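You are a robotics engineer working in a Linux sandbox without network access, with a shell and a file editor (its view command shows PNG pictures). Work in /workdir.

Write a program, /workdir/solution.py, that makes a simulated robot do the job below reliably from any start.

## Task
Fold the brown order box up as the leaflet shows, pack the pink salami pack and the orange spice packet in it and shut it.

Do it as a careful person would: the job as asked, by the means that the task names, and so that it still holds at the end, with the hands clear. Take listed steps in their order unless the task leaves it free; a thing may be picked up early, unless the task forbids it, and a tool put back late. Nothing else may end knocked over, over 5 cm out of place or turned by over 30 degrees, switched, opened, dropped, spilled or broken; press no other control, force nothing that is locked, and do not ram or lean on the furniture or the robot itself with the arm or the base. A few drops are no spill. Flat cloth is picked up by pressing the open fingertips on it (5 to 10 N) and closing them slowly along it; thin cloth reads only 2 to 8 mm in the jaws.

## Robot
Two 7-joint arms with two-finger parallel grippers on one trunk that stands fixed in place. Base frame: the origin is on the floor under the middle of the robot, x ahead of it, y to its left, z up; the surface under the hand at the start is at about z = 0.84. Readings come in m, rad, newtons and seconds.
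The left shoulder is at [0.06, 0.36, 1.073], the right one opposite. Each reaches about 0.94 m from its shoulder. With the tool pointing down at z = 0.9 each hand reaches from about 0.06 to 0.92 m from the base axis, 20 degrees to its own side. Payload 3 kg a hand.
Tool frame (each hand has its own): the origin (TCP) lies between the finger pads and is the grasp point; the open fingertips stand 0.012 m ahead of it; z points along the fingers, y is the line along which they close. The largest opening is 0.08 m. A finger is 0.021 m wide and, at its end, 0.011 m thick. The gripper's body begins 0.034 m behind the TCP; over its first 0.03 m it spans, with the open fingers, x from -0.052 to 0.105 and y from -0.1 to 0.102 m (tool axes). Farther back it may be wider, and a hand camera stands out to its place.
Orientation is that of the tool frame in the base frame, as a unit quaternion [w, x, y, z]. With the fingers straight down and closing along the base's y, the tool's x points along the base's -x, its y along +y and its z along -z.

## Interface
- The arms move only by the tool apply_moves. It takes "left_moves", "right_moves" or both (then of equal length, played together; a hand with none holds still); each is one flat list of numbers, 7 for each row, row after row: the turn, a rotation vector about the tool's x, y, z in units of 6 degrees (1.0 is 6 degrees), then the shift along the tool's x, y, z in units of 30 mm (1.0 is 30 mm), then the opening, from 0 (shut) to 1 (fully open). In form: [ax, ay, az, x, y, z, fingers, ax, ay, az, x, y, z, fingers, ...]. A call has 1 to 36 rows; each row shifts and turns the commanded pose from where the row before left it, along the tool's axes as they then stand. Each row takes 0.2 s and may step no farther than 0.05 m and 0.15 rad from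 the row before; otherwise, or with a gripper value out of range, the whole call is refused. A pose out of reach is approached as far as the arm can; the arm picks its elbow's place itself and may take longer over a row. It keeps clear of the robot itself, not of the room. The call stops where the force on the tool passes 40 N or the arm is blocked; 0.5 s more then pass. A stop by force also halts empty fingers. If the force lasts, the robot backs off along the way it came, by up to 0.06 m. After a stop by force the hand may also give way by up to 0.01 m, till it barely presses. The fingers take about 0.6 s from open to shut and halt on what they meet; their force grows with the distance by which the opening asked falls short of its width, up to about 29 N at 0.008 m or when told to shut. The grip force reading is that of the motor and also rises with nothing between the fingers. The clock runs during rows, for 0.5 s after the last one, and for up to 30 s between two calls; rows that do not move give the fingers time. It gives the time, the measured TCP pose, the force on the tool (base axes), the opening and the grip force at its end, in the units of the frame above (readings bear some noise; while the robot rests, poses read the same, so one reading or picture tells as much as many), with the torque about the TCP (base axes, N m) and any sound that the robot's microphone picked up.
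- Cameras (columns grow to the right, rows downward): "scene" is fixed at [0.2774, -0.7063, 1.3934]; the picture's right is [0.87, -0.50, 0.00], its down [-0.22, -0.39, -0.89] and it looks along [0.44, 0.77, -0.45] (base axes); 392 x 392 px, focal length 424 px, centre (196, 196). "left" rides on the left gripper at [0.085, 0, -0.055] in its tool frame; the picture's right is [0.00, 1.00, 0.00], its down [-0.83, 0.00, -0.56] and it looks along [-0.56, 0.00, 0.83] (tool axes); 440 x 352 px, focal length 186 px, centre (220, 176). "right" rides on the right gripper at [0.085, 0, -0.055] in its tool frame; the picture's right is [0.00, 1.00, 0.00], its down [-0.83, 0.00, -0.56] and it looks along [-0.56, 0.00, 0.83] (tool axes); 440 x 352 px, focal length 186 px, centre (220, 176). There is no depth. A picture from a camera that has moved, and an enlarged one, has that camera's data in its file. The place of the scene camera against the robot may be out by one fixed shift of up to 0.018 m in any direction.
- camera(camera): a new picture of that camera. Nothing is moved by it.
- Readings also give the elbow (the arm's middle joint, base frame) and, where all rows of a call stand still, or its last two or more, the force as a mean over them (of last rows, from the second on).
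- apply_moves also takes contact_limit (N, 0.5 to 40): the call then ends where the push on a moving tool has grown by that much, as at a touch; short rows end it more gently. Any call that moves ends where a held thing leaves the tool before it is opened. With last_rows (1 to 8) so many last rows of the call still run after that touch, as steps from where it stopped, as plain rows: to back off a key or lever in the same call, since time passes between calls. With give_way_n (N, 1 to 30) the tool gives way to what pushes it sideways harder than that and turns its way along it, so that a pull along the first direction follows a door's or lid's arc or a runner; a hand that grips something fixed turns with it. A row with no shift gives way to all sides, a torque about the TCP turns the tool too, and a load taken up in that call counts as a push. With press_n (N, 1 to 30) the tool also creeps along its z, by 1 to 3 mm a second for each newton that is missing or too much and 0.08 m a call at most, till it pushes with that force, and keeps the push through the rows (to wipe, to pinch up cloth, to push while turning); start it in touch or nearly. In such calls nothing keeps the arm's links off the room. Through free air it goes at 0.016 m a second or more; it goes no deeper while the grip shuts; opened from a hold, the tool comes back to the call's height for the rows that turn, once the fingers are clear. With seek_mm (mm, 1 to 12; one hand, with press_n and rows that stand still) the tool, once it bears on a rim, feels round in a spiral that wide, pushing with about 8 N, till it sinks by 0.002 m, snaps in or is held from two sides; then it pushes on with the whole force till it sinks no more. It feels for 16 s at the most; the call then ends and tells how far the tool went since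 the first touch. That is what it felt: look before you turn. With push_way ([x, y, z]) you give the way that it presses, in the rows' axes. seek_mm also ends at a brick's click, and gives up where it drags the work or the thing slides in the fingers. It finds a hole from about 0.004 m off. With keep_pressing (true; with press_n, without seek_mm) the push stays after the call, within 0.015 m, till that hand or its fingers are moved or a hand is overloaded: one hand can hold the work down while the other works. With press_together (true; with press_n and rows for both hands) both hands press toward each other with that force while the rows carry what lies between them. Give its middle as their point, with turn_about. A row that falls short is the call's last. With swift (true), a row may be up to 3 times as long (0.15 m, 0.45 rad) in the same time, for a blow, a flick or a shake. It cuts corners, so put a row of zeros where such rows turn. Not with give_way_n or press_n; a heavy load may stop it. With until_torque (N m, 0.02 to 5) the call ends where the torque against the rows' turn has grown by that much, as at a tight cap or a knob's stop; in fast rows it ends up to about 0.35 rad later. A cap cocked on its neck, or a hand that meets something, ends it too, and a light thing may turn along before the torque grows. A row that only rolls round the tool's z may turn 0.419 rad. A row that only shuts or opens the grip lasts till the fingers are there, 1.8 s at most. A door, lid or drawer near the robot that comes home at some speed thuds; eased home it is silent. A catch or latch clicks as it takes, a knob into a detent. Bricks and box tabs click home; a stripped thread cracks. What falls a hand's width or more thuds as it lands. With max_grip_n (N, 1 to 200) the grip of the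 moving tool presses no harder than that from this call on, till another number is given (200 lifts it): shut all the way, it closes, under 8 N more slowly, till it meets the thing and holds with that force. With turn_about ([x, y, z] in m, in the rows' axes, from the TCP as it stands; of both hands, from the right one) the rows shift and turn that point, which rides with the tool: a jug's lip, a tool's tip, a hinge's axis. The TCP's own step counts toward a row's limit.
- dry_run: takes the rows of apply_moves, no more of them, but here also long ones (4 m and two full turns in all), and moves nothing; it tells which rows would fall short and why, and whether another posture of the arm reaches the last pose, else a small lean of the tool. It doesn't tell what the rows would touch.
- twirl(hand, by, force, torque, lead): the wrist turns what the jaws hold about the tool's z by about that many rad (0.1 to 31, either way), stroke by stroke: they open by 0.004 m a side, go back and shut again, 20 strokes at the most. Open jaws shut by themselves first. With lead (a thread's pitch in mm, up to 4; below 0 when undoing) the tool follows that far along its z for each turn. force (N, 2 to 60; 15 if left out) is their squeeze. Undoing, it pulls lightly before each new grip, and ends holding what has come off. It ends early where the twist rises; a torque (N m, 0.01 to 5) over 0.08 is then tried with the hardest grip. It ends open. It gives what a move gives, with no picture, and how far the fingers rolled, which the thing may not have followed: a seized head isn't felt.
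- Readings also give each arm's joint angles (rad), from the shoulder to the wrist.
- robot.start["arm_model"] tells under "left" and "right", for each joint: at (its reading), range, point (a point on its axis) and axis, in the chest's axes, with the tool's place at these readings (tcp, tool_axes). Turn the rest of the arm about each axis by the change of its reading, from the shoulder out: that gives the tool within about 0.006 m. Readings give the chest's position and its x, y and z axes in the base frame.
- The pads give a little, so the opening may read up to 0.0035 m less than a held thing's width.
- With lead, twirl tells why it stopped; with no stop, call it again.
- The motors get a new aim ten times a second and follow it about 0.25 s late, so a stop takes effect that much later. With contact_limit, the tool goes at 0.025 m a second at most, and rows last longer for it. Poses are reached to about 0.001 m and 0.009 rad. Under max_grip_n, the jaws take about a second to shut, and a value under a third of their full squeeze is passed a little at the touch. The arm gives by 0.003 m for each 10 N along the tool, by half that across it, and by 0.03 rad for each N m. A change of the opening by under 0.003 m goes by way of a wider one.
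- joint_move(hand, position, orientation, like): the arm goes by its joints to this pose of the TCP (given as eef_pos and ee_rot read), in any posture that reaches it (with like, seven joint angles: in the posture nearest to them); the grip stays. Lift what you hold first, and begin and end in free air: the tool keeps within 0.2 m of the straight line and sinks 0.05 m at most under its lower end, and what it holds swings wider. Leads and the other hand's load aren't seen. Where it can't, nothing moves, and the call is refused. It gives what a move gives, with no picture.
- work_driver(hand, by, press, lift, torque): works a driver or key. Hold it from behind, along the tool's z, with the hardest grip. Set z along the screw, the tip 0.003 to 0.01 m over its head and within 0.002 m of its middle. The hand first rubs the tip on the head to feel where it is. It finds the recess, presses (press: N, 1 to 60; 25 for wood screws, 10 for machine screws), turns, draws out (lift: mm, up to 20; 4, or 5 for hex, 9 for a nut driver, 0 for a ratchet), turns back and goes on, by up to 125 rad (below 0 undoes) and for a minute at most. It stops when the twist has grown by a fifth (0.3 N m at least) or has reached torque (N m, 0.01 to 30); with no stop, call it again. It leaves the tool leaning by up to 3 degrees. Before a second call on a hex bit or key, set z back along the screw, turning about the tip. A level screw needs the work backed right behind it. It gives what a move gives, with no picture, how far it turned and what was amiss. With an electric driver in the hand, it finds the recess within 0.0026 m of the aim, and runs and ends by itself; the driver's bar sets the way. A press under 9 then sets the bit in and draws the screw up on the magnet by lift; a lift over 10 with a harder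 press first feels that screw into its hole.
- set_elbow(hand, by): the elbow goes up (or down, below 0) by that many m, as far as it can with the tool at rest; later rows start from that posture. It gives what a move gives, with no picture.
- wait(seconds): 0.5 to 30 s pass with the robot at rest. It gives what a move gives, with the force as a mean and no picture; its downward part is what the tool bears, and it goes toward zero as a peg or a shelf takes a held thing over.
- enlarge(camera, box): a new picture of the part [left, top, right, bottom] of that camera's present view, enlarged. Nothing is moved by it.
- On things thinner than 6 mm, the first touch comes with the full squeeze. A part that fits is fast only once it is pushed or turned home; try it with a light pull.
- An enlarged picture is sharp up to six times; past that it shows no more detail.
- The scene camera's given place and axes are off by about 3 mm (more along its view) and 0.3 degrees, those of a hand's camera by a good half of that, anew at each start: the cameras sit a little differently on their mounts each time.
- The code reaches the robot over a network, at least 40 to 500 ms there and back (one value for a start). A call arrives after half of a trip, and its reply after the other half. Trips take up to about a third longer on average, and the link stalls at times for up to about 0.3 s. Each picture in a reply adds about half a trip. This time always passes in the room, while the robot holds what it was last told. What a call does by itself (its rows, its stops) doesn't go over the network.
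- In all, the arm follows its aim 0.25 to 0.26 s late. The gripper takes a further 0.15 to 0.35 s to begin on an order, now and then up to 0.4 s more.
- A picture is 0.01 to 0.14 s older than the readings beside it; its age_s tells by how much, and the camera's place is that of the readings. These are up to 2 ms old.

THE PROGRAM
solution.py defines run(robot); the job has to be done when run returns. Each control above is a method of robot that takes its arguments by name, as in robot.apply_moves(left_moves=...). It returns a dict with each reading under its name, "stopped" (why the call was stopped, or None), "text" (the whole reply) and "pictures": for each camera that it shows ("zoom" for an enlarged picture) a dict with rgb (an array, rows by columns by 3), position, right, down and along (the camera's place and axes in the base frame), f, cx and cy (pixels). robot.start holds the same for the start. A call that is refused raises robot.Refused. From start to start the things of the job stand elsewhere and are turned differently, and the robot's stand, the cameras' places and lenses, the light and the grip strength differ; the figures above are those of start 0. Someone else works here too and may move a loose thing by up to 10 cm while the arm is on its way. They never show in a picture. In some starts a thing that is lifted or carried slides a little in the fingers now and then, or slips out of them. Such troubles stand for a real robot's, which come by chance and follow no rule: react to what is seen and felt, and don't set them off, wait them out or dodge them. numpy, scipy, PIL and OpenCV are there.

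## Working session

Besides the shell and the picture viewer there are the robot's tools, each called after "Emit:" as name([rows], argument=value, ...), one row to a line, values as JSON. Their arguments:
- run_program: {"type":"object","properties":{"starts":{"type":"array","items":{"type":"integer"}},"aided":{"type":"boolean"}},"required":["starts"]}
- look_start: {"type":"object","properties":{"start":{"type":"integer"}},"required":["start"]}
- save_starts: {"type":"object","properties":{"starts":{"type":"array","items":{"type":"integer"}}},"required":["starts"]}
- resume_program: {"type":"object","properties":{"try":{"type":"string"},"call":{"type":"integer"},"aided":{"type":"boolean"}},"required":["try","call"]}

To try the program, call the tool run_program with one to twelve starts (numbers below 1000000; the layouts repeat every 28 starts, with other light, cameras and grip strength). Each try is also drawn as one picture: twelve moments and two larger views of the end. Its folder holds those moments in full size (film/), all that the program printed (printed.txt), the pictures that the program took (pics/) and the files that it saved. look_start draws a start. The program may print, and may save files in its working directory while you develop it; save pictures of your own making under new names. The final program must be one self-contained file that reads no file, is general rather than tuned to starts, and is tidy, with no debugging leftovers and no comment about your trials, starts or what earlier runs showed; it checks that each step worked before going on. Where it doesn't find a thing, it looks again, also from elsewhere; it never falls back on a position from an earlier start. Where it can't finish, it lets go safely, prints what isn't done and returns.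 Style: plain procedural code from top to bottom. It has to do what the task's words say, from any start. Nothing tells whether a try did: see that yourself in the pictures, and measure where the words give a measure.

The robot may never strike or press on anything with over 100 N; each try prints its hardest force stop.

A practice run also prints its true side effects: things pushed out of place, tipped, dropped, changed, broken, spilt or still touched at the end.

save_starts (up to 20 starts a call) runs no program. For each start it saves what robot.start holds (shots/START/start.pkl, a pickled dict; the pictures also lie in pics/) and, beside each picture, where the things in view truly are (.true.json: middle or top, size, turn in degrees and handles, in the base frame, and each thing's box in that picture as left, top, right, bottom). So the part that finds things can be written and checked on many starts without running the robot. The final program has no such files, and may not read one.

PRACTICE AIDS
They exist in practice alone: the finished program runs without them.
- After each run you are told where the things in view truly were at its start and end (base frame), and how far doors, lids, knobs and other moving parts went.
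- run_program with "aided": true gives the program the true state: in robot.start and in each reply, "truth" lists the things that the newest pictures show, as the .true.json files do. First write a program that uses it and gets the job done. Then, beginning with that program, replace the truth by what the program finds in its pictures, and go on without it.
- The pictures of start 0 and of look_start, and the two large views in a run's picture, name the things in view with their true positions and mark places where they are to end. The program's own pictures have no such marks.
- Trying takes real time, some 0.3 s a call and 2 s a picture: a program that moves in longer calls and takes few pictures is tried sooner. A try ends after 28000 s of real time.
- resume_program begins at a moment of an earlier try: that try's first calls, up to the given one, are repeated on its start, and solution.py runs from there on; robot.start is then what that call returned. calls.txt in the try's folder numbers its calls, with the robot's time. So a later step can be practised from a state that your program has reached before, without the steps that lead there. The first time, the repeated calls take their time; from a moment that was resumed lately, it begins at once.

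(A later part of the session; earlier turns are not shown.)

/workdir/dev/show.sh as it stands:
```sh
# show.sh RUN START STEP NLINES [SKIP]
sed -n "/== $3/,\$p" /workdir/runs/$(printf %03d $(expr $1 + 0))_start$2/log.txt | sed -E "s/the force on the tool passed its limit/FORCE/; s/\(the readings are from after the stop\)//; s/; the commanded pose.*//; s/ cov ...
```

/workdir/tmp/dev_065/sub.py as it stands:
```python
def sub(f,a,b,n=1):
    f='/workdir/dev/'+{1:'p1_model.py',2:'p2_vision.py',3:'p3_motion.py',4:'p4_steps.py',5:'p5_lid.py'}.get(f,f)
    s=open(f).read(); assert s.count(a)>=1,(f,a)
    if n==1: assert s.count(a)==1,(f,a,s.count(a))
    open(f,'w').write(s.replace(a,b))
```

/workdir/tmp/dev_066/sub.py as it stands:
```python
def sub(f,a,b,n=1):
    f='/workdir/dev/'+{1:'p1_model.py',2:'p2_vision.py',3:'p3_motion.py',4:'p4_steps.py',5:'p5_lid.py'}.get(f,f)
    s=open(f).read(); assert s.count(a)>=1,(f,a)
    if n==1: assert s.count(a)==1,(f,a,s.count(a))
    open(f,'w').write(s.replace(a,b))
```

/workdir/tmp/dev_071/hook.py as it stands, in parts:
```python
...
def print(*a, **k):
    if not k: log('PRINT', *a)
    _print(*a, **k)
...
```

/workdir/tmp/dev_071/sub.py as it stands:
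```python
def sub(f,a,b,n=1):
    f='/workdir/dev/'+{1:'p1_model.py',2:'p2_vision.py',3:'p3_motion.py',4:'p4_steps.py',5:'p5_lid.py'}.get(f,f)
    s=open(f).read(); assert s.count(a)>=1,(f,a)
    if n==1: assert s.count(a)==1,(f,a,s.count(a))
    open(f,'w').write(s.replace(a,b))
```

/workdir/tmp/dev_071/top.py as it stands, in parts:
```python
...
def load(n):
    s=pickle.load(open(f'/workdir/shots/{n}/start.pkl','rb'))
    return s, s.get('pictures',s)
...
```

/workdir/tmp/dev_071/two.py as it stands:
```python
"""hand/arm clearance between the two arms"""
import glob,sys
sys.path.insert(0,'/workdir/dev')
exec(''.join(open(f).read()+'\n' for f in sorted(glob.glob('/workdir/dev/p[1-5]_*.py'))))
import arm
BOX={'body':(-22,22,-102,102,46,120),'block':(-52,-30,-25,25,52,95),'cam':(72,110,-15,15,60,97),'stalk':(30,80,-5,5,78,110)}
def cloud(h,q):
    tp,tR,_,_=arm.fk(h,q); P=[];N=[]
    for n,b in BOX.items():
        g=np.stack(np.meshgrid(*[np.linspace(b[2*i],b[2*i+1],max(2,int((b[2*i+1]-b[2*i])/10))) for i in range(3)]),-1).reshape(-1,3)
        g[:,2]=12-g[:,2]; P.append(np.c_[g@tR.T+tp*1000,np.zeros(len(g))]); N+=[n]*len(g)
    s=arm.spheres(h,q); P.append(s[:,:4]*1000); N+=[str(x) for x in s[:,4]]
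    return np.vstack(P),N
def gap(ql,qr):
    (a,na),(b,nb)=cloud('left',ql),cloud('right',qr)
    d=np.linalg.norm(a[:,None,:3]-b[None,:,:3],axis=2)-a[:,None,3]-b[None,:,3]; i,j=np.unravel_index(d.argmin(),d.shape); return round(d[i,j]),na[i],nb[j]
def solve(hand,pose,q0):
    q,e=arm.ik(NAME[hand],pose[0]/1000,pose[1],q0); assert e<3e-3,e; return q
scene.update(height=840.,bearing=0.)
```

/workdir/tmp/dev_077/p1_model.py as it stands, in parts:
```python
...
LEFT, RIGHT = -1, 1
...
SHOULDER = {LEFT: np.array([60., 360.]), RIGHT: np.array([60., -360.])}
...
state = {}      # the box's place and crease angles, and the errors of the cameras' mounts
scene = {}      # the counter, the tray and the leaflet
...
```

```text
truly, at the end (base frame, m): brown order box middle [0.421, 0.496, 0.841], turned -91.0 degrees; brown order box left wall top middle [0.422, 0.581, 0.903], turned to 88.9 degrees (shut 90.0, open 0.0); brown order box right wall top middle [0.419, 0.41, 0.903], turned to 87.7 degrees (shut 90.0, open 0.0); brown order box left outer wall middle [0.422, 0.584, 0.872], turned to 89.5 degrees (shut 90.0, open 0.0); brown order box right outer wall middle [0.419, 0.407, 0.872], turned to 89.5 degrees (shut 90.0, open 0.0); brown order box left inner wall middle [0.422, 0.577, 0.873], turned to 90.4 degrees (shut 90.0, open 0.0); brown order box right inner wall middle [0.419, 0.414, 0.873], turned to 91.6 degrees (shut 90.0, open 0.0); brown order box lid middle [0.421, 0.496, 0.9], turned to 92.1 degrees (shut 90.0, open 0.0); brown order box back wall middle [0.467, 0.495, 0.872], turned to 90.9 degrees (shut 90.0, open 0.0); brown order box front wall middle [0.374, 0.496, 0.872], turned to 89.6 degrees (shut 90.0, open 0.0); small steel tray middle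 [0.619, 0.264, 0.846], turned -40.0 degrees; measuring jug middle [0.622, 0.948, 0.912], turned -45.0 degrees; order box leaflet middle [0.737, 0.503, 0.973], turned -45.0 degrees; washing-up liquid middle [0.523, 1.075, 0.952], turned -45.0 degrees
truly, parts that move: brown order box right inner wall turns from 90 (shut) to 0 (open) degrees: -0 at the start, -0 to 110.8 on the way, 91.6 at the end; brown order box right wall top turns from 90 (shut) to 0 (open) degrees: -0 at the start, -0 to 94.5 on the way, 87.7 at the end; brown order box right outer wall turns from 90 (shut) to 0 (open) degrees: -0 at the start, -0.2 to 90.4 on the way, 89.5 at the end; brown order box right front ear turns from 90 (shut) to 0 (open) degrees: -0 at the start, -31.5 to 165.3 on the way, 89.3 at the end; brown order box right back ear turns from 90 (shut) to 0 (open) degrees: 0 at the start, -1.2 to 156.5 on the way, 89.4 at the end; brown order box right lid wing turns from 90 (shut) to 0 (open) degrees: 0 at the start, -0.7 to 172 on the way, 90.6 at the end; brown order box front wall turns from 90 (shut) to 0 (open) degrees: 0 at the start, 0 to 150.8 on the way, 89.6 at the end; brown order box back wall turns from 90 (shut) to 0 (open) degrees: -0 at the start, -0 to 137.7 on the way, 90.9 at the end
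The box is folded, packed and shut.

start 1177: the program ran to its end; ended at 1098 s after 518 calls; force stops 0; side effects: none; picture: runs/078_start1177/film.png
truly, at the start (base frame, m): brown order box middle [0.251, 0.674, 0.841], turned -41.0 degrees; pink salami pack middle [0.594, 0.234, 0.853], turned -36.0 degrees; brown order box inside top [0.253, 0.677, 0.843], turned -41.0 degrees; orange spice packet middle [0.65, 0.294, 0.852], turned -45.0 degrees; brown order box right inner wall middle [0.391, 0.552, 0.841], turned to -0.0 degrees (shut 90.0, open 0.0); brown order box right wall top middle [0.366, 0.574, 0.841], turned to -0.0 degrees (shut 90.0, open 0.0); brown order box right front ear middle [0.281, 0.548, 0.841], turned to -0.0 degrees (shut 90.0, open 0.0); brown order box right outer wall middle [0.341, 0.596, 0.841], turned to -0.0 degrees (shut 90.0, open 0.0); brown order box right back ear middle [0.379, 0.662, 0.841], turned to 0.0 degrees (shut 90.0, open 0.0); brown order box front wall middle [0.201, 0.616, 0.841], turned to 0.0 degrees (shut 90.0, open 0.0); brown order box right lid wing middle [0.425, 0.724, 0.841], turned to 0.0 degrees (shut 90.0, open 0.0); brown order box back wall middle [0.301, 0.732, 0.841], turned to -0.0 degrees (shut 90.0, open 0.0); small steel tray middle [0.619, 0.264, 0.846], turned -40.0 degrees; brown order box lid middle [0.35, 0.789, 0.841], turned to -0.0 degrees (shut 90.0, open 0.0); brown order box left front ear middle [0.122, 0.685, 0.841], turned to -0.0 degrees (shut 90.0, open 0.0)
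truly, at the end (base frame, m): brown order box middle [0.417, 0.496, 0.841], turned -90.0 degrees; brown order box left wall top middle [0.417, 0.581, 0.903], turned to 89.8 degrees (shut 90.0, open 0.0); brown order box right wall top middle [0.417, 0.411, 0.903], turned to 88.8 degrees (shut 90.0, open 0.0); brown order box left outer wall middle [0.417, 0.585, 0.872], turned to 89.5 degrees (shut 90.0, open 0.0); brown order box right outer wall middle [0.417, 0.408, 0.872], turned to 89.5 degrees (shut 90.0, open 0.0); brown order box left inner wall middle [0.417, 0.578, 0.873], turned to 89.6 degrees (shut 90.0, open 0.0); brown order box right inner wall middle [0.417, 0.415, 0.873], turned to 90.5 degrees (shut 90.0, open 0.0); brown order box lid middle [0.418, 0.496, 0.9], turned to 92.7 degrees (shut 90.0, open 0.0); brown order box back wall middle [0.463, 0.496, 0.872], turned to 90.3 degrees (shut 90.0, open 0.0); brown order box front wall middle [0.37, 0.496, 0.872], turned to 90.2 degrees (shut 90.0, open 0.0); small steel tray middle [0.619, 0.264, 0.846], turned -40.0 degrees; measuring jug middle [0.622, 0.948, 0.912], turned -45.0 degrees; order box leaflet middle [0.737, 0.503, 0.973], turned -45.0 degrees; washing-up liquid middle [0.523, 1.075, 0.952], turned -45.0 degrees
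truly, parts that move: brown order box right inner wall turns from 90 (shut) to 0 (open) degrees: -0 at the start, -0 to 110.8 on the way, 90.5 at the end; brown order box right wall top turns from 90 (shut) to 0 (open) degrees: -0 at the start, -0 to 96.8 on the way, 88.8 at the end; brown order box right front ear turns from 90 (shut) to 0 (open) degrees: -0 at the start, -31.9 to 167 on the way, 89.3 at the end; brown order box right outer wall turns from 90 (shut) to 0 (open) degrees: -0 at the start, -0.2 to 90.5 on the way, 89.5 at the end; brown order box right back ear turns from 90 (shut) to 0 (open) degrees: 0 at the start, -1.2 to 155.1 on the way, 89.3 at the end; brown order box front wall turns from 90 (shut) to 0 (open) degrees: 0 at the start, 0 to 150.7 on the way, 90.2 at the end; brown order box right lid wing turns from 90 (shut) to 0 (open) degrees: 0 at the start, -0.7 to 172 on the way, 91.6 at the end; brown order box back wall turns from 90 (shut) to 0 (open) degrees: -0 at the start, -0 to 137 on the way, 90.3 at the end
The box is folded, packed and shut.
```

```bash
cd /workdir; mkdir -p tmp/dev_078; cp dev/p*.py tmp/dev_078/; sh dev/show.sh 78 85 pack_salami 62 | grep -v "swing_to L" | cut -c1-170; echo; sh dev/show.sh 78 1093 pack_spice 36 | grep -v "swing_to L" | cut -c1-170
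```

```text
== pack_salami call 481 t=891.0 real 1584s
 482 go_near R 715,18,283.6 F-1,1,0 w79.8 q-0.3,-0.6,0.5,2.4,0.3,1.3,-0.7
 483 go_near L 255,188,238.9 F-0,2,-0 w79.9 q1.1,0.2,-0.9,1.8,0.2,1.3,0.4
 486 pick_up L 260,173,108.1 F-0,0,0 w79.9 q2.0,-1.2,-1.6,2.1,-1.1,1.4,0.3
 488 pick_up L 257,171,32.1 F0,-0,-0 w62.0 q2.1,-1.2,-1.7,2.1,-1.2,1.3,0.3
 489 pick_up L 260,172,10.2 F-1,0,0 w62.0 q2.1,-1.2,-1.7,2.1,-1.3,1.2,0.3
 490 pick_up L 260,172,10.3 F-0,0,-0 w48.2 q2.1,-1.2,-1.7,2.1,-1.3,1.2,0.3
 491 pack L 261,172,94.0 F-1,0,-1 w48.2 q2.0,-1.2,-1.6,2.1,-1.1,1.3,0.3
 492 pack L -2,-3,93.5 F-0,-0,-1 w48.1 q0.9,-1.4,-1.4,2.7,-1.4,1.4,-1.1
 493 pack L 2,5,47.0 F-0,-1,-1 w48.1 q1.0,-1.4,-1.5,2.7,-1.5,1.3,-1.0
 494 pack L 2,5,47.7 F0,0,-0 w54.1 q1.0,-1.4,-1.5,2.7,-1.5,1.3,-1.0
 495 pack L 1,-4,106.3 F0,0,-1 w54.1 q0.9,-1.4,-1.3,2.7,-1.3,1.4,-1.1
 496 go_near L 33,0,243.0 F-1,-1,-0 w79.9 q1.1,-1.1,-0.9,2.5,-1.0,1.7,-1.0
== pack_spice call 498 t=924.1 real 1615s
 499 go_near R 713,17,288.9 F1,0,-1 w79.8 q-0.3,-0.6,0.5,2.4,0.3,1.3,-0.7
 500 go_near L 198,234,239.6 F-1,0,-0 w79.9 q2.3,-0.5,-2.0,1.7,-0.4,1.4,0.7
 503 pick_up L 197,230,109.3 F0,0,0 w79.9 q2.0,-1.0,-1.6,2.0,-1.2,1.3,0.0
 505 pick_up L 197,228,30.5 F0,1,-0 w60.0 q2.1,-1.1,-1.8,2.0,-1.3,1.2,0.1
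 506 pick_up L 197,228,10.5 F0,0,1 w60.0 q2.1,-1.1,-1.8,2.0,-1.3,1.2,0.1
 507 pick_up L 197,228,10.5 F-0,0,-0 w0.2 q2.1,-1.1,-1.8,2.0,-1.3,1.2,0.1
PRINT pack_spice: the left hand did not get hold of the spice packet
 508 ease_off R 713,18,288.4 F-0,0,-0 w79.8 q-0.3,-0.6,0.5,2.4,0.3,1.3,-0.7
 509 let_go R 713,18,288.4 F0,-0,-0 w79.8 q-0.3,-0.6,0.5,2.4,0.3,1.3,-0.7
 510 let_go R 712,18,341.1 F-0,0,0 w79.8 q-0.3,-0.6,0.5,2.2,0.3,1.4,-0.7
 511 ease_off L 197,228,10.5 F-0,0,0 w0.2 q2.1,-1.1,-1.8,2.0,-1.3,1.2,0.1
 512 let_go L 197,228,10.5 F0,0,0 w15.9 q2.1,-1.1,-1.8,2.0,-1.3,1.2,0.1
 513 let_go L -202,223,209.3 F0,0,0 w15.9 q1.6,-1.1,-1.6,1.6,-1.1,1.5,-0.7
 514 go_near L -177,22,347.4 F-1,-0,-0 w79.2 q1.2,-1.2,-1.1,1.7,-0.8,2.0,-1.5
 517 go_near R 200,6,348.0 F1,-0,1 w79.8 q0.4,0.6,0.9,1.2,-0.3,1.2,-0.4
 FIT33 lr 417,492,-90.2 FW=88 BW=84 L=-43 TF=54 m0.41 || err 0.8,-0.8,-0.2 
 520 go_near R 715,23,281.8 F-1,0,1 w79.8 q-0.3,-0.6,0.6,2.4,0.3,1.3,-0.7
 521 go_near L 193,245,239.6 F-1,-1,0 w79.2 q1.0,0.5,-1.2,1.6,0.5,1.5,0.1
 524 pick_up L 233,166,108.3 F-0,0,-0 w79.2 q1.9,-1.1,-1.5,2.1,-1.1,1.3,0.2
 526 pick_up L 235,166,30.2 F1,-0,0 w60.4 q2.0,-1.2,-1.7,2.2,-1.2,1.2,0.2
 527 pick_up L 231,164,10.8 F-1,1,-0 w60.4 q2.0,-1.2,-1.7,2.2,-1.2,1.2,0.2
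 528 pick_up L 231,164,10.9 F0,0,0 w45.9 q2.0,-1.2,-1.7,2.2,-1.2,1.2,0.2
 529 pack L 230,162,97.3 F-1,-1,-0 w45.9 q1.9,-1.1,-1.6,2.1,-1.1,1.3,0.1
 530 pack L 2,-3,96.0 F0,1,-1 w45.9 q0.9,-1.4,-1.3,2.7,-1.4,1.4,-1.0
 531 pack L -1,8,45.5 F1,-1,-0 w45.9 q1.0,-1.4,-1.5,2.7,-1.5,1.3,-1.0
 532 pack L -1,8,45.6 F-0,-0,-0 w51.7 q1.0,-1.4,-1.5,2.7,-1.5,1.3,-1.0
 533 pack L 0,1,104.3 F-1,-1,-1 w51.7 q0.9,-1.4,-1.3,2.7,-1.3,1.4,-1.0
 534 go_near L 36,1,244.5 F-1,-1,0 w79.4 q1.1,-1.2,-0.9,2.5,-1.0,1.7,-1.0
== bring_lid_over call 536 t=990.3 real 1682s
 537 go_near L -173,20,350.3 F1,0,0 w79.4 q1.2,-1.2,-1.1,1.7,-0.7,2.0,-1.5
 540 go_near R 193,11,348.8 F-0,1,1 w79.8 q0.4,0.6,0.9,1.2,-0.4,1.2,-0.3
 FIT34 lr 417,492,-90.3 FW=88 BW=84 L=-44 TF=53 m0.41 || err 0.6,-0.6,-0.3 
 543 hold_wall_top R 87,-4,83.7 F1,0,1 w56.1 q0.6,1.0,0.7,1.4,-0.5,0.3,-0.3
 544 hold_wall_top R 88,-7,68.3 F0,-0,-0 w56.1 q0.6,1.0,0.7,1.4,-0.5,0.3,-0.3
 545 bear_down R 87,-6,62.9 F3,-2,21 w56.2 q0.6,1.1,0.7,1.4,-0.5,0.3,-0.3
 546 push_lid_over L -23,92,210.1 F0,-1,0 w79.4 q1.1,-0.8,-1.3,2.2,-0.6,1.3,-1.4
 547 push_lid_over L -21,95,139.9 F0,-1,0 w79.4 q1.2,-0.8,-1.4,2.3,-0.7,1.1,-1.4
 548 push_lid_over L -21,7,168.8 F0,0,1 w79.7 q0.8,-1.0,-1.2,2.5,-0.7,1.3,-1.4
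 549 push_lid_over L -21,-68,137.7 F1,2,1 w79.7 q0.6,-1.1,-1.1,2.7,-0.8,1.3,-1.4
 550 push_lid_over L -21,-99,72.3 F2,-2,2 w79.6 q0.5,-1.1,-1.3,2.9,-1.0,1.2,-1.5
 551 push_lid_over L -21,-37,159.5 F1,-0,0 w79.7 q0.7,-1.1,-1.1,2.6,-0.8,1.3,-1.4

== pack_spice call 471 t=916.2 real 1663s
 472 go_near R 716,18,288.0 F0,-0,-1 w80.1 q-0.3,-0.6,0.5,2.4,0.3,1.3,-0.7
 473 go_near L 205,232,240.1 F-1,-1,-0 w80.3 q2.3,-0.5,-2.0,1.7,-0.4,1.4,0.7
 476 pick_up L 199,227,111.0 F-0,0,-0 w80.3 q2.0,-1.0,-1.6,2.0,-1.2,1.3,0.0
 478 pick_up L 197,229,29.4 F1,0,-0 w60.0 q2.1,-1.1,-1.8,2.0,-1.3,1.2,0.1
 479 pick_up L 198,225,10.3 F0,0,0 w60.0 q2.1,-1.1,-1.8,2.0,-1.3,1.2,0.1
 480 pick_up L 198,225,10.4 F-0,-0,0 w45.8 q2.1,-1.1,-1.8,2.0,-1.3,1.2,0.1
 481 pack L 201,225,92.8 F-1,-0,1 w33.5 q2.0,-1.0,-1.7,2.0,-1.2,1.3,0.0 |  !! ['stopped in row 6 (left hand): the held thing left the tool
PRINT pack_spice: the left hand was stopped: stopped in row 6 (left hand): the held thing left the tool
 482 ease_off R 717,18,288.3 F-0,-0,-0 w80.1 q-0.3,-0.6,0.5,2.4,0.3,1.3,-0.7
 483 let_go R 717,18,288.3 F-0,0,-0 w80.1 q-0.3,-0.6,0.5,2.4,0.3,1.3,-0.7
 484 let_go R 718,17,336.9 F-1,0,-0 w80.1 q-0.2,-0.6,0.5,2.3,0.2,1.4,-0.7
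 485 ease_off L 200,225,92.8 F0,-0,-0 w0.0 q2.0,-1.0,-1.7,2.0,-1.2,1.3,0.0
 486 let_go L 200,225,92.8 F0,0,-0 w16.1 q2.0,-1.0,-1.7,2.0,-1.2,1.3,0.0
 487 let_go L -198,221,206.9 F0,0,-0 w16.1 q1.6,-1.1,-1.6,1.6,-1.1,1.5,-0.7
 488 go_near L -179,23,346.8 F-1,0,0 w79.9 q1.2,-1.2,-1.1,1.7,-0.7,2.0,-1.5
 491 go_near R 199,5,352.8 F-0,-0,-0 w80.1 q0.4,0.6,0.9,1.2,-0.3,1.2,-0.4
 FIT31 lr 419,493,-89.8 FW=89 BW=82 L=-37 TF=44 m0.50 || err 0.5,-1.6,0.2 
 494 go_near R 719,21,284.6 F-1,-0,0 w80.1 q-0.3,-0.6,0.5,2.4,0.3,1.3,-0.7
 495 go_near L 35,-1,246.1 F0,0,-0 w79.9 q0.8,-0.9,-0.8,2.5,-0.8,1.4,-1.1
 498 go_near L 200,242,239.0 F0,0,-0 w79.9 q2.3,-0.5,-2.0,1.6,-0.3,1.4,0.7
 501 pick_up L 201,229,109.2 F-0,0,0 w79.9 q2.0,-1.1,-1.6,2.0,-1.2,1.4,0.0
 503 pick_up L 197,229,31.3 F-0,0,0 w59.9 q2.1,-1.2,-1.7,2.0,-1.4,1.3,0.1
 504 pick_up L 196,228,10.2 F-0,0,0 w59.9 q2.1,-1.2,-1.8,2.0,-1.4,1.3,0.1
 505 pick_up L 196,228,10.3 F0,-0,-0 w45.8 q2.1,-1.2,-1.8,2.0,-1.4,1.3,0.1
 506 pack L 197,228,96.3 F-0,-0,0 w45.8 q2.0,-1.1,-1.6,2.0,-1.3,1.4,0.0
 507 pack L -0,-1,96.6 F0,-1,0 w45.8 q0.9,-1.4,-1.3,2.7,-1.4,1.4,-1.0
 508 pack L 0,6,47.0 F0,-1,-0 w45.8 q1.0,-1.4,-1.5,2.7,-1.5,1.3,-1.0
 509 pack L 0,6,47.1 F-0,-0,0 w51.7 q1.0,-1.4,-1.5,2.7,-1.5,1.3,-1.0
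 510 pack L -2,-1,107.1 F-1,-1,-0 w51.7 q0.9,-1.4,-1.3,2.7,-1.3,1.4,-1.1
 511 go_near L 39,-2,245.1 F-1,-0,-1 w79.6 q1.1,-1.2,-0.9,2.5,-1.0,1.8,-0.9
```

```bash
cd /workdir; sh dev/show.sh 78 1037 raise_back_wall 75 | grep -v "swing_to L" | grep -v "lift_" | cut -c1-200; grep -h "FIT.*BW=" runs/078_start*/log.txt | grep " l " | grep -E "BW=[0-9]{1,2} cov" | cut -c1-60 | head -12
```

```text
== raise_back_wall call 70 t=143.6 real 198s
 71 go_near R 82,-148,232.2 F-1,-0,1 w4.8 q0.9,0.6,0.3,1.2,-0.1,1.2,-0.2
 72 swing_to R 82,-148,231.7 F1,0,1 w4.8 q1.0,0.6,0.1,1.2,-0.0,1.2,-0.3
 73 swing_to R 52,-29,149.8 F-0,-0,-0 w4.8 q0.7,1.2,1.1,0.8,-1.0,1.0,0.1
 74 hold_base R -14,1,20.0 F-1,1,0 w4.8 q1.0,1.5,1.0,0.6,-1.0,0.9,0.1
 75 bear_down R -12,3,7.2 F-1,-4,14 w4.8 q1.0,1.5,1.0,0.5,-1.0,0.9,-0.0
 76 go_near L -164,83,347.7 F0,-0,0 w79.9 q-0.3,-1.3,-0.6,2.5,-0.3,1.6,-1.1
 FIT5 l 336,486,-9.1  m0.23 || err 1.5,-0.1,-0.1 
 89 ease_off R -13,0,7.3 F-1,0,12 w4.8 q1.0,1.5,0.9,0.5,-1.0,0.9,0.0
 90 fold_back_wall R -13,-3,23.1 F-1,-1,-0 w4.8 q1.0,1.4,0.9,0.6,-1.0,0.9,0.1
 91 hold_base R 52,-13,21.1 F0,1,-0 w4.8 q1.0,1.5,0.9,0.4,-0.9,1.0,-0.1
 92 bear_down R 52,-13,7.0 F-1,-3,8 w4.8 q1.0,1.5,0.8,0.4,-0.8,0.9,-0.1 |  !! ['row 5: the arm is stretched; short by 0.0 m and 0.0 rad)']
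PRINT raise_back_wall: the right hand cannot reach its place
 93 ease_off L -114,218,78.8 F0,-0,-0 w3.6 q-0.1,-0.3,-1.0,2.7,-0.4,0.7,-0.6
 94 let_go L -114,218,79.1 F-0,0,-0 w19.3 q-0.1,-0.3,-1.0,2.7,-0.4,0.7,-0.6
 95 let_go L -114,217,206.2 F-0,-0,-1 w19.3 q-0.2,-0.6,-0.8,2.5,-0.4,1.1,-0.5
 96 ease_off R 51,-12,7.2 F-1,1,8 w4.7 q1.0,1.5,0.8,0.5,-0.8,0.9,-0.1
 97 let_go R 51,-12,7.4 F0,-0,1 w20.7 q1.0,1.5,0.8,0.5,-0.8,0.9,-0.1
 98 let_go R 76,-182,206.8 F0,-0,1 w20.8 q0.2,0.7,1.1,1.7,-0.6,0.7,0.1
 99 go_near L -165,84,346.7 F-0,-0,-0 w80.2 q-0.3,-1.3,-0.6,2.5,-0.3,1.6,-1.1
 102 go_near R 67,-236,347.4 F-1,1,-0 w80.0 q0.4,0.9,1.4,0.9,-0.5,1.8,-1.6
 FIT6 lr 334,485,-9.4  m0.10 || err 1.4,-0.8,0.6 BW-10
 105 go_near R 85,-150,230.3 F-0,-1,1 w3.8 q0.5,0.8,1.0,1.2,-0.7,1.3,0.0
 106 swing_to R 52,-29,150.7 F0,-0,1 w3.8 q0.7,1.2,1.1,0.8,-1.0,1.0,0.0
 107 hold_base R -15,-0,19.1 F-0,-0,1 w3.8 q1.0,1.5,1.0,0.6,-1.0,0.9,0.1
 108 bear_down R -14,2,7.2 F-2,-5,15 w3.8 q1.0,1.5,1.0,0.5,-1.0,0.9,0.0
 109 go_near L -165,83,347.6 F-0,-0,-0 w80.2 q-0.3,-1.3,-0.6,2.5,-0.3,1.6,-1.1
 FIT7 l 335,485,-9.5  m0.28 || err 2.1,-1.4,0.5 BW-10
 121 ease_off R -15,-0,7.1 F2,1,14 w3.8 q1.0,1.5,0.9,0.6,-1.0,0.9,0.1
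 122 fold_back_wall R -16,-1,23.4 F-1,-0,-0 w3.8 q1.0,1.4,0.9,0.6,-1.0,0.9,0.1
 123 hold_base R 54,-11,18.5 F-1,0,-0 w3.8 q1.0,1.5,0.8,0.5,-0.7,0.9,-0.1
 124 bear_down R 54,-11,7.4 F-1,-1,7 w3.8 q1.0,1.5,0.7,0.4,-0.7,0.9,-0.1 |  !! ['row 4: the arm is stretched; short by 0.0 m and 0.0 rad)']
 125 bear_down R 54,-11,7.2 F-4,-7,23 w3.8 q1.0,1.5,0.7,0.4,-0.7,0.9,-0.1
 126 go_near L -169,84,348.8 F-0,-1,0 w79.8 q-0.3,-1.2,-0.6,2.5,-0.3,1.6,-1.1
 FIT8 l 336,486,-9.7 BW=14 m0.15 || err 1.6,0.1,0.3 
 130 fold_back_wall L -43,222,57.6 F0,0,0 w79.8 q0.2,0.3,-1.2,2.3,0.5,1.1,-1.5
 131 fold_back_wall L -45,214,25.9 F0,-0,0 w79.8 q0.1,0.4,-1.1,2.3,0.6,1.0,-1.6
 132 fold_back_wall L -46,55,192.2 F-0,0,-1 w24.4 q1.4,0.8,-2.3,2.6,0.6,1.6,-1.5
 133 fold_back_wall L -45,39,187.5 F-1,1,-1 w24.4 q1.4,0.9,-2.3,2.6,0.7,1.6,-1.5 |  !! ['the left upper arm leant on something, up to 7 N']
 134 fold_back_wall L -46,45,185.2 F-0,1,-1 w24.4 q1.4,1.3,-2.2,2.8,0.9,1.5,-1.6 |  !! ['row 4: the arm would meet the other arm; short by 0.0 m and 0.122 rad)', 'the left upper arm leant on something
 135 pinch L -45,45,185.5 F-0,1,0 w2.2 q1.4,1.3,-2.2,2.8,0.9,1.5,-1.6 |  !! ['the left upper arm leant on something, up to 19 N']
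 136 fold_back_wall R 56,-12,7.3 F-3,-1,4 w3.9 q1.0,1.5,0.6,0.5,-0.5,0.9,-0.2 |  !! ['row 1: the arm would meet the other arm; short by 0.013 m and 0.017 rad)', 'the left upper arm leant on something,
PRINT raise_back_wall: the right hand was stopped: stopped in row 1 (left hand): the arm was blocked (upper arm on the other arm)
 137 ease_off L -45,46,185.6 F2,1,0 w2.2 q1.4,1.3,-2.2,2.8,0.9,1.5,-1.6 |  !! ['the left upper arm leant on something, up to 20 N']
 138 let_go L -46,46,185.6 F1,1,0 w18.6 q1.4,1.3,-2.2,2.8,0.9,1.5,-1.6 |  !! ['the left upper arm leant on something, up to 21 N']
 139 let_go L -71,190,236.2 F0,0,-1 w18.5 q1.0,0.9,-2.2,2.4,0.7,1.4,-1.7 |  !! ['the left upper arm leant on something, up to 12 N']
 140 ease_off R 56,-12,7.5 F0,-0,2 w3.9 q1.0,1.5,0.6,0.5,-0.6,0.9,-0.2
 141 let_go R 55,-11,7.5 F-0,-0,3 w20.1 q1.0,1.5,0.6,0.5,-0.6,0.9,-0.2
 142 let_go R 70,-116,137.8 F1,-1,0 w19.9 q0.6,0.8,0.7,1.5,-0.5,0.6,-0.0 |  !! ['row 10: the arm would meet the other arm; short by 0.02 m and 0.0 rad)']
 143 go_near L -163,83,346.3 F0,0,-1 w79.9 q1.1,1.0,-2.8,2.5,0.6,1.9,-2.3
 146 go_near R 66,-233,349.3 F-1,-0,0 w79.9 q0.4,0.8,1.2,0.9,-0.4,1.8,-1.6
 FIT9 lr 337,484,-8.0 BW=28 L=20 TF=-10 m0.07 || err 1.7,-0.4,-0.0 BW-12 L+20 TF-12
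 149 go_near R 82,-152,229.4 F-1,-0,0 w3.9 q0.6,0.7,0.8,1.2,-0.5,1.2,-0.1
 FIT8 l 326,461,-12.7 BW=8 cov0.91 mis0.15 0.2s || err 1.0,-
 FIT8 l 336,486,-9.7 BW=14 cov0.91 mis0.15 0.2s || err 1.6,0
 FIT8 l 345,467,-6.4 BW=10 cov0.91 mis0.15 0.2s || err 0.6,0
 FIT10 l 341,475,-9.7 BW=10 cov0.91 mis0.16 0.2s || err 0.5,
 FIT7 l 342,456,-5.4 BW=6 cov0.91 mis0.14 0.2s || err 0.6,-0
 FIT8 l 339,478,-11.3 BW=10 cov0.90 mis0.16 0.2s || err 0.1,
 FIT8 l 339,479,-10.6 BW=8 cov0.90 mis0.16 0.2s || err 1.0,0
 FIT7 l 335,465,-6.8 BW=9 cov0.91 mis0.15 0.1s || err 0.8,1.
 FIT8 l 332,473,-4.5 BW=10 cov0.91 mis0.16 0.2s || err 0.1,0
 FIT12 l 344,465,-8.9 BW=9 cov0.90 mis0.16 0.2s || err 0.5,-
```

```bash
cd /workdir; grep -E "leant|!!" runs/078_start*/log.txt | grep -v "heard: click'\]" | grep -v start1037 | sed -E "s/the force on the tool passed its limit/FORCE/; s/\(the readings are from after the stop\)//; s/; the commanded pose.*//; s/runs.078_//; s/.log.txt//" | cut -c1-240; python3 - <<'EOF'
import pickle,glob
for s in (29,57,85,1009,1065,1093,1121,1149,1177):
    out=[]
    for f in sorted(glob.glob(f'/workdir/runs/078_start{s}/fit*.pkl')):
        d=pickle.load(open(f,'rb')); t=d['true']
        if d['step'] in ('prepare_tuck','place_for_packing','bring_lid_over','prepare_left_wing') and ('wing',1) in t:
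            out.append(f"{t['wing',1]:.1f}/{t.get(('wing',-1),0):.1f}")
    print(s,*out)
EOF
for s in 29 57 85 1009 1065 1093 1121 1149 1177; do grep -E "fold_back_wall.* L " runs/078_start$s/log.txt | sed -n 5p | cut -c1-110; done
```

```text
start1093: 66 push_blank:832 L -102,180,-0.1 F-1,1,1 w3.6 q0.2,-0.3,-1.4,2.9,-0.6,0.4,0.2 |  !! ['stopped in row 6 (left hand): FORCE at 40 N 
start1093: 76 push_blank:832 L 206,-29,0.2 F-2,-2,2 w3.6 q2.0,-0.3,-2.1,2.5,-0.6,0.5,1.2 |  !! ['stopped in row 5 (left hand): FORCE at 40 N 
start1093: 481 pack:1461 L 201,225,92.8 F-1,-0,1 w33.5 q2.0,-1.0,-1.7,2.0,-1.2,1.3,0.0 |  !! ['stopped in row 6 (left hand): the held thing left the tool
start1121: 307 squeeze_side:1141 L -85,-11,26.8 F1,1,-0 w8.5 q0.9,-0.4,-1.6,2.6,-0.7,0.6,-0.1 |  !! ['stopped in row 3 (right hand): FORCE at 40 N 
start85: 149 go_near:578 L -118,214,83.7 F-1,-1,4 w75.4 q-0.3,-0.3,-0.8,2.7,-0.3,0.7,-0.6 |  !! ['stopped in row 2 (right hand): FORCE at 40 N 
start85: 360 squeeze_side:1141 L -84,-11,26.8 F-0,1,1 w8.6 q0.9,-0.4,-1.6,2.6,-0.7,0.6,-0.1 |  !! ['stopped in row 3 (left hand): FORCE at 40 N 
29 91.3/0.0 91.3/0.0 91.3/90.7 91.3/90.6 91.2/90.5 91.2/90.5 91.5/90.5
57 90.7/0.0 90.7/0.0 90.7/90.7 90.6/90.6 90.6/90.5 90.6/90.5 90.6/90.5
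85 90.1/0.0 90.0/0.0 90.0/90.6 89.9/90.5 89.9/90.4 89.9/90.4 89.9/90.4
1009 90.4/0.0 90.3/0.0 90.3/91.7 90.2/91.6 90.2/91.5 90.2/91.5 90.1/91.5
1065 90.6/0.0 90.5/0.0 90.5/91.2 90.4/91.0 90.4/91.0 90.4/91.0 90.4/91.0
1093 90.5/0.0 90.5/0.0 90.5/91.6 90.4/91.4 90.4/91.4 90.4/91.4 90.4/91.3
1121 89.6/0.0 89.6/0.0 89.6/90.6 89.5/90.5 89.5/90.4 89.5/90.4 89.5/90.4
1149 90.8/0.0 90.7/0.0 90.7/91.0 90.7/90.8 90.7/90.8 90.6/90.8 90.6/90.8
1177 91.5/0.0 91.4/0.0 91.4/92.2 91.3/92.1 91.3/92.0 91.3/92.0 91.3/92.0
 110 fold_back_wall:932 L -45,46,182.6 F-0,1,-1 w23.3 q-0.2,-1.0,-0.3,2.9,-0.4,1.1,-0.4 | 
 133 fold_back_wall:932 L -46,46,183.5 F0,1,1 w23.6 q-0.2,-1.0,-0.3,2.9,-0.4,1.1,-0.3 | 
 159 fold_back_wall:932 L -46,44,185.4 F-0,1,0 w24.5 q-0.1,-0.9,-0.4,2.9,-0.5,1.1,-0.3 | 
 117 fold_back_wall:932 L -45,45,184.1 F0,-0,0 w24.2 q-0.2,-1.0,-0.4,2.9,-0.4,1.1,-0.4 | 
 119 fold_back_wall:932 L -45,46,184.3 F-2,1,0 w24.0 q-0.1,-0.9,-0.4,2.9,-0.5,1.1,-0.3 | 
 135 fold_back_wall:932 L -44,45,185.6 F-0,0,0 w24.3 q-0.1,-0.9,-0.4,2.9,-0.5,1.1,-0.4 | 
 107 fold_back_wall:932 L -46,46,183.6 F0,1,0 w24.2 q-0.2,-0.9,-0.3,2.9,-0.4,1.1,-0.3 | 
 117 fold_back_wall:932 L -44,46,183.7 F0,1,-1 w24.4 q1.7,1.2,-2.3,2.8,0.8,1.3,-1.5 | 
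 116 fold_back_wall:932 L -45,46,185.8 F1,1,-0 w23.8 q-0.1,-0.9,-0.5,2.9,-0.5,1.1,-0.4 | 
```

```bash
cd /workdir; ls dev; grep -n "def let_go" -A32 dev/p5_lid.py; grep -n "def ready_place" -A28 dev/p4_steps.py
```

```text
arm.py
build.py
chk.py
e.py
e2.py
e_back.py
e_ear.py
e_roll.py
fitlib.py
hook.py
k2.py
kin.py
kin1.py
l.sh
last.sh
lay.py
lib0.py
lid.sh
mk.sh
mkexp.py
mont.py
p1_model.py
p2_vision.py
p3_motion.py
p4_steps.py
p5_lid.py
pl2.py
place.py
rec.py
rect.py
sec.sh
show.sh
steps.py
sub.py
sum.sh
t.py
t5.py
t6.py
t_all.py
t_fit.py
t_leaf.py
t_pack.py
t_packets.py
t_plan.py
t_vis.py
tl.sh
top.py
tri.py
two.py
x_barrier.py
x_both.py
x_end.py
x_jam.py
x_lean.py
289:def let_go(robot):
290-    """Open both hands and take them clear, each to its own side; the one that holds the box down goes last."""
291-    for hand in sorted(BOTH, key=lambda hand: (hand in pressing, -reading[hand]['place'][2])):
292-        try:
293-            ease_off(robot, hand)
294-            grip(robot, hand, min(80, reading[hand]['opening'] + 16), max_grip_n=200)
295-            place, axes, opening = backed_off(aim[hand], 50)
296-            aside = max(0, 200 - hand * (state['y'] - place[1]))
297-            clear = place + [0, -hand * aside, max(0, scene['height'] + 220 - place[2])]
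298-            move(robot, hand, (place, axes, opening), (clear, axes, opening), step=20, slack=150)
299-        except (Failed, robot.Refused) as trouble:
300-            print(f'while letting go: {trouble}')
301-
302-
303-def attempt(robot, step):
304-    """Do a step; where it fails, let go, look again and try anew."""
305-    for tries in range(3):
306-        try:
307-            if tries and step not in (survey, lay_blank_ready):
308-                look(robot, BOTH)
309-            step(robot)
310-            return True
311-        except (Failed, robot.Refused) as trouble:
312-            print(f'{step.__name__}: {trouble}')
313-            let_go(robot)
314-    return False
315-
316-
317-STEPS = [survey, lay_blank_ready, calibrate, raise_back_wall, fold_front_wall, build_right_side, open_lid_wide,
318-         build_left_side, prepare_right_wing, prepare_left_wing, prepare_tuck, place_for_packing, pack_salami,
319-         pack_spice, bring_lid_over, shut_lid]
320-
321-
109:def ready_place():
110-    """Where the flat blank is to lie: turned so far that the left hand reaches beyond its tuck."""
111-    for yaw in range(-52, -27, 4):
112-        goal = counter_goal(62, work_line(320), yaw)
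113-        wrist = complex(*goal[:2]) + (-45 + 313j) * unit(goal[2])
114-        if abs(wrist - complex(*SHOULDER[LEFT])) < 760:
115-            break
116-    return goal
117-
118-
119-def lay_blank_ready(robot):
120-    """Push the blank by its edges to where both hands reach what they need of it."""
121-    goal, before, chosen, useless = ready_place(), None, None, []
122-    for _ in range(20):
123-        look_at_blank(robot)
124-        state['yaw'] = (state['yaw'] - goal[2] + 180) % 360 - 180 + goal[2]
125-        place = complex(state['x'], state['y'])
126-        useless = useless + [chosen[0]] if chosen and misplacement(place, state['yaw'], before) < 3 else []
127-        before = state['x'], state['y'], state['yaw']
128-        off = misplacement(place, state['yaw'], goal)
129-        chosen = off > 20 and choose_push(place, state['yaw'], goal, useless)
130-        if not chosen:
131-            break
132-        with suppress(Failed):
133-            push_blank(robot, *chosen)
134-    require(off < 45, 'the flat box could not be laid ready')
135-
136-
137-# ---------------------------------------------------------------- back and front wall
```

```bash
cd /workdir; grep -n "^SHOULDER" dev/p*.py; grep -n "def counter_goal" -A12 dev/p*.py; python3 - <<'E'
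exec(open('/workdir/dev/sub.py').read())
sub(5, """            aside = max(0, 200 - hand * (state['y'] - place[1]))
            clear = place + [0, -hand * aside, max(0, scene['height'] + 220 - place[2])]
""", """            aside = 200 - hand * (state['y'] - place[1])
            clear = place + [0, -hand * aside if 0 < aside < 300 else 0, max(0, scene['height'] + 220 - place[2])]
""")
sub(4, """            break
    return goal


def lay_blank_ready""", """            break
    offset = np.array(goal[:2]) - SHOULDER[RIGHT]
    return *(SHOULDER[RIGHT] + offset * min(1, 858 / np.linalg.norm(offset))), goal[2]


def lay_blank_ready""")
E
grep -n "^LEFT\|^RIGHT\|LEFT, RIGHT =" dev/p*.py; cat dev/build.py
```

```text
dev/p1_model.py:17:SHOULDER = {LEFT: np.array([60., 360.]), RIGHT: np.array([60., -360.])}
dev/p1_model.py:18:SHOULDER_HEIGHT = 1073.
dev/p4_steps.py:3:def counter_goal(inward, along, yaw):
dev/p4_steps.py-4-    """The (x, y, yaw) of a place given from the counter's edge."""
dev/p4_steps.py-5-    x, y, _ = rot_z(scene['bearing']) @ [scene['edge'] + inward, along, 0]
dev/p4_steps.py-6-    return x, y, yaw + scene['bearing']
dev/p4_steps.py-7-
dev/p4_steps.py-8-
dev/p4_steps.py-9-def work_line(tray_room):
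dev/p4_steps.py-10-    """How far along the counter the box is worked on: clear of tray and leaflet, within both arms' reach."""
dev/p4_steps.py-11-    shoulder = SHOULDER[RIGHT] @ rot_z(scene['bearing'])[:2, :2]
dev/p4_steps.py-12-    within_reach = shoulder[1] + np.sqrt(max(0, 745 ** 2 - (scene['edge'] + 70 - shoulder[0]) ** 2))
dev/p4_steps.py-13-    return max(scene['tray'][1] + tray_room, scene['leaflet'][1] + 10, within_reach)
dev/p4_steps.py-14-
dev/p4_steps.py-15-
dev/p1_model.py:14:LEFT, RIGHT = -1, 1
"""build.py [final] [trace] [joints] [noretry] [stop=STEP] [resume=RUN:STEP]"""
import sys, glob, pickle, base64, zlib, py_compile
A=sys.argv[1:]; opt=dict(a.split('=') for a in A if '=' in a)
src='\n'.join(open(f).read().rstrip('\n')+'\n\n' for f in sorted(glob.glob('/workdir/dev/p[0-9]_*.py'))).rstrip('\n')+'\n'
if 'final' not in A:
    res=None
    if 'resume' in opt:
        r,step=opt['resume'].split(':'); d=glob.glob(f'/workdir/runs/{r}*')[0]
        raw=open(f'{d}/at_{step}.pkl','rb').read(); res=(step,base64.b64encode(zlib.compress(raw)).decode())
        print('resume',d.split('/')[-1],'call',pickle.loads(raw)['n'])
    src+=f"\nTRACE={'trace' in A}; JOINTS={'joints' in A}; NO_RETRY={'noretry' in A}; STOP_AT={opt.get('stop')!r}; RESUME={res!r}\n"+open('/workdir/dev/hook.py').read()
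    if 'extra' in opt: src+=open('/workdir/dev/'+opt['extra']).read()
open('/workdir/solution.py','w').write(src); py_compile.compile('/workdir/solution.py',doraise=True)
```

```bash
cd /workdir; python3 dev/build.py joints; cp -r dev tmp/dev_079; timeout 300 python3 dev/kin1.py 2>&1 | tail -30
```

```text
prepare_right_wing check_wing l* | q0 0.5..1.1
prepare_right_wing check_wing l | q0 1.0..1.0
prepare_left_wing prepare_left_wing l* | q0 0.3..0.9
prepare_left_wing fold_wing l | j4 3.00, col 57 
      j4x: [-72.  59. 118.] [-0.  -0.8 -0.9  3.  -0.8  0.5  0.5] base [338. 564. 970.]
prepare_tuck fold_tuck l | j6 0.12
place_for_packing release r | col 63
place_for_packing place_for_packing l* | q0 0.3..1.0
place_for_packing place_for_packing l | q0 1.0..1.0
place_for_packing take_side_wall l | q0 0.3..0.9
pack_salami search_packet l* | q0 1.0..1.1
pack_salami search_packet l | q0 2.1..2.1
pack_salami pick_up l | q0 2.0..2.1
pack_salami pack l | q0 0.9..2.1
pack_salami lies_in_box l* | q0 1.0..1.1
pack_salami lies_in_box l | q0 1.1..1.1
pack_spice search_packet l* | q0 1.2..2.3
pack_spice search_packet l | q0 2.2..2.2
pack_spice pick_up l | q0 2.0..2.1
pack_spice pack l | q0 0.9..2.1
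pack_spice lies_in_box l* | q0 1.0..1.1
pack_spice lies_in_box l | q0 1.1..1.1
bring_lid_over bring_lid_over l* | q0 0.8..1.2
bring_lid_over bring_lid_over l | q0 1.0..1.0
bring_lid_over push_lid_over l | q0 0.5..1.2
shut_lid guide_tuck_in l | q0 0.8..0.9
shut_lid sink_tuck l | q0 0.8..0.8
shut_lid press_lid_down l | q0 0.7..0.8
shut_lid shut_lid l* | q0 0.7..1.1
shut_lid shut_lid l | q0 1.1..1.1
```

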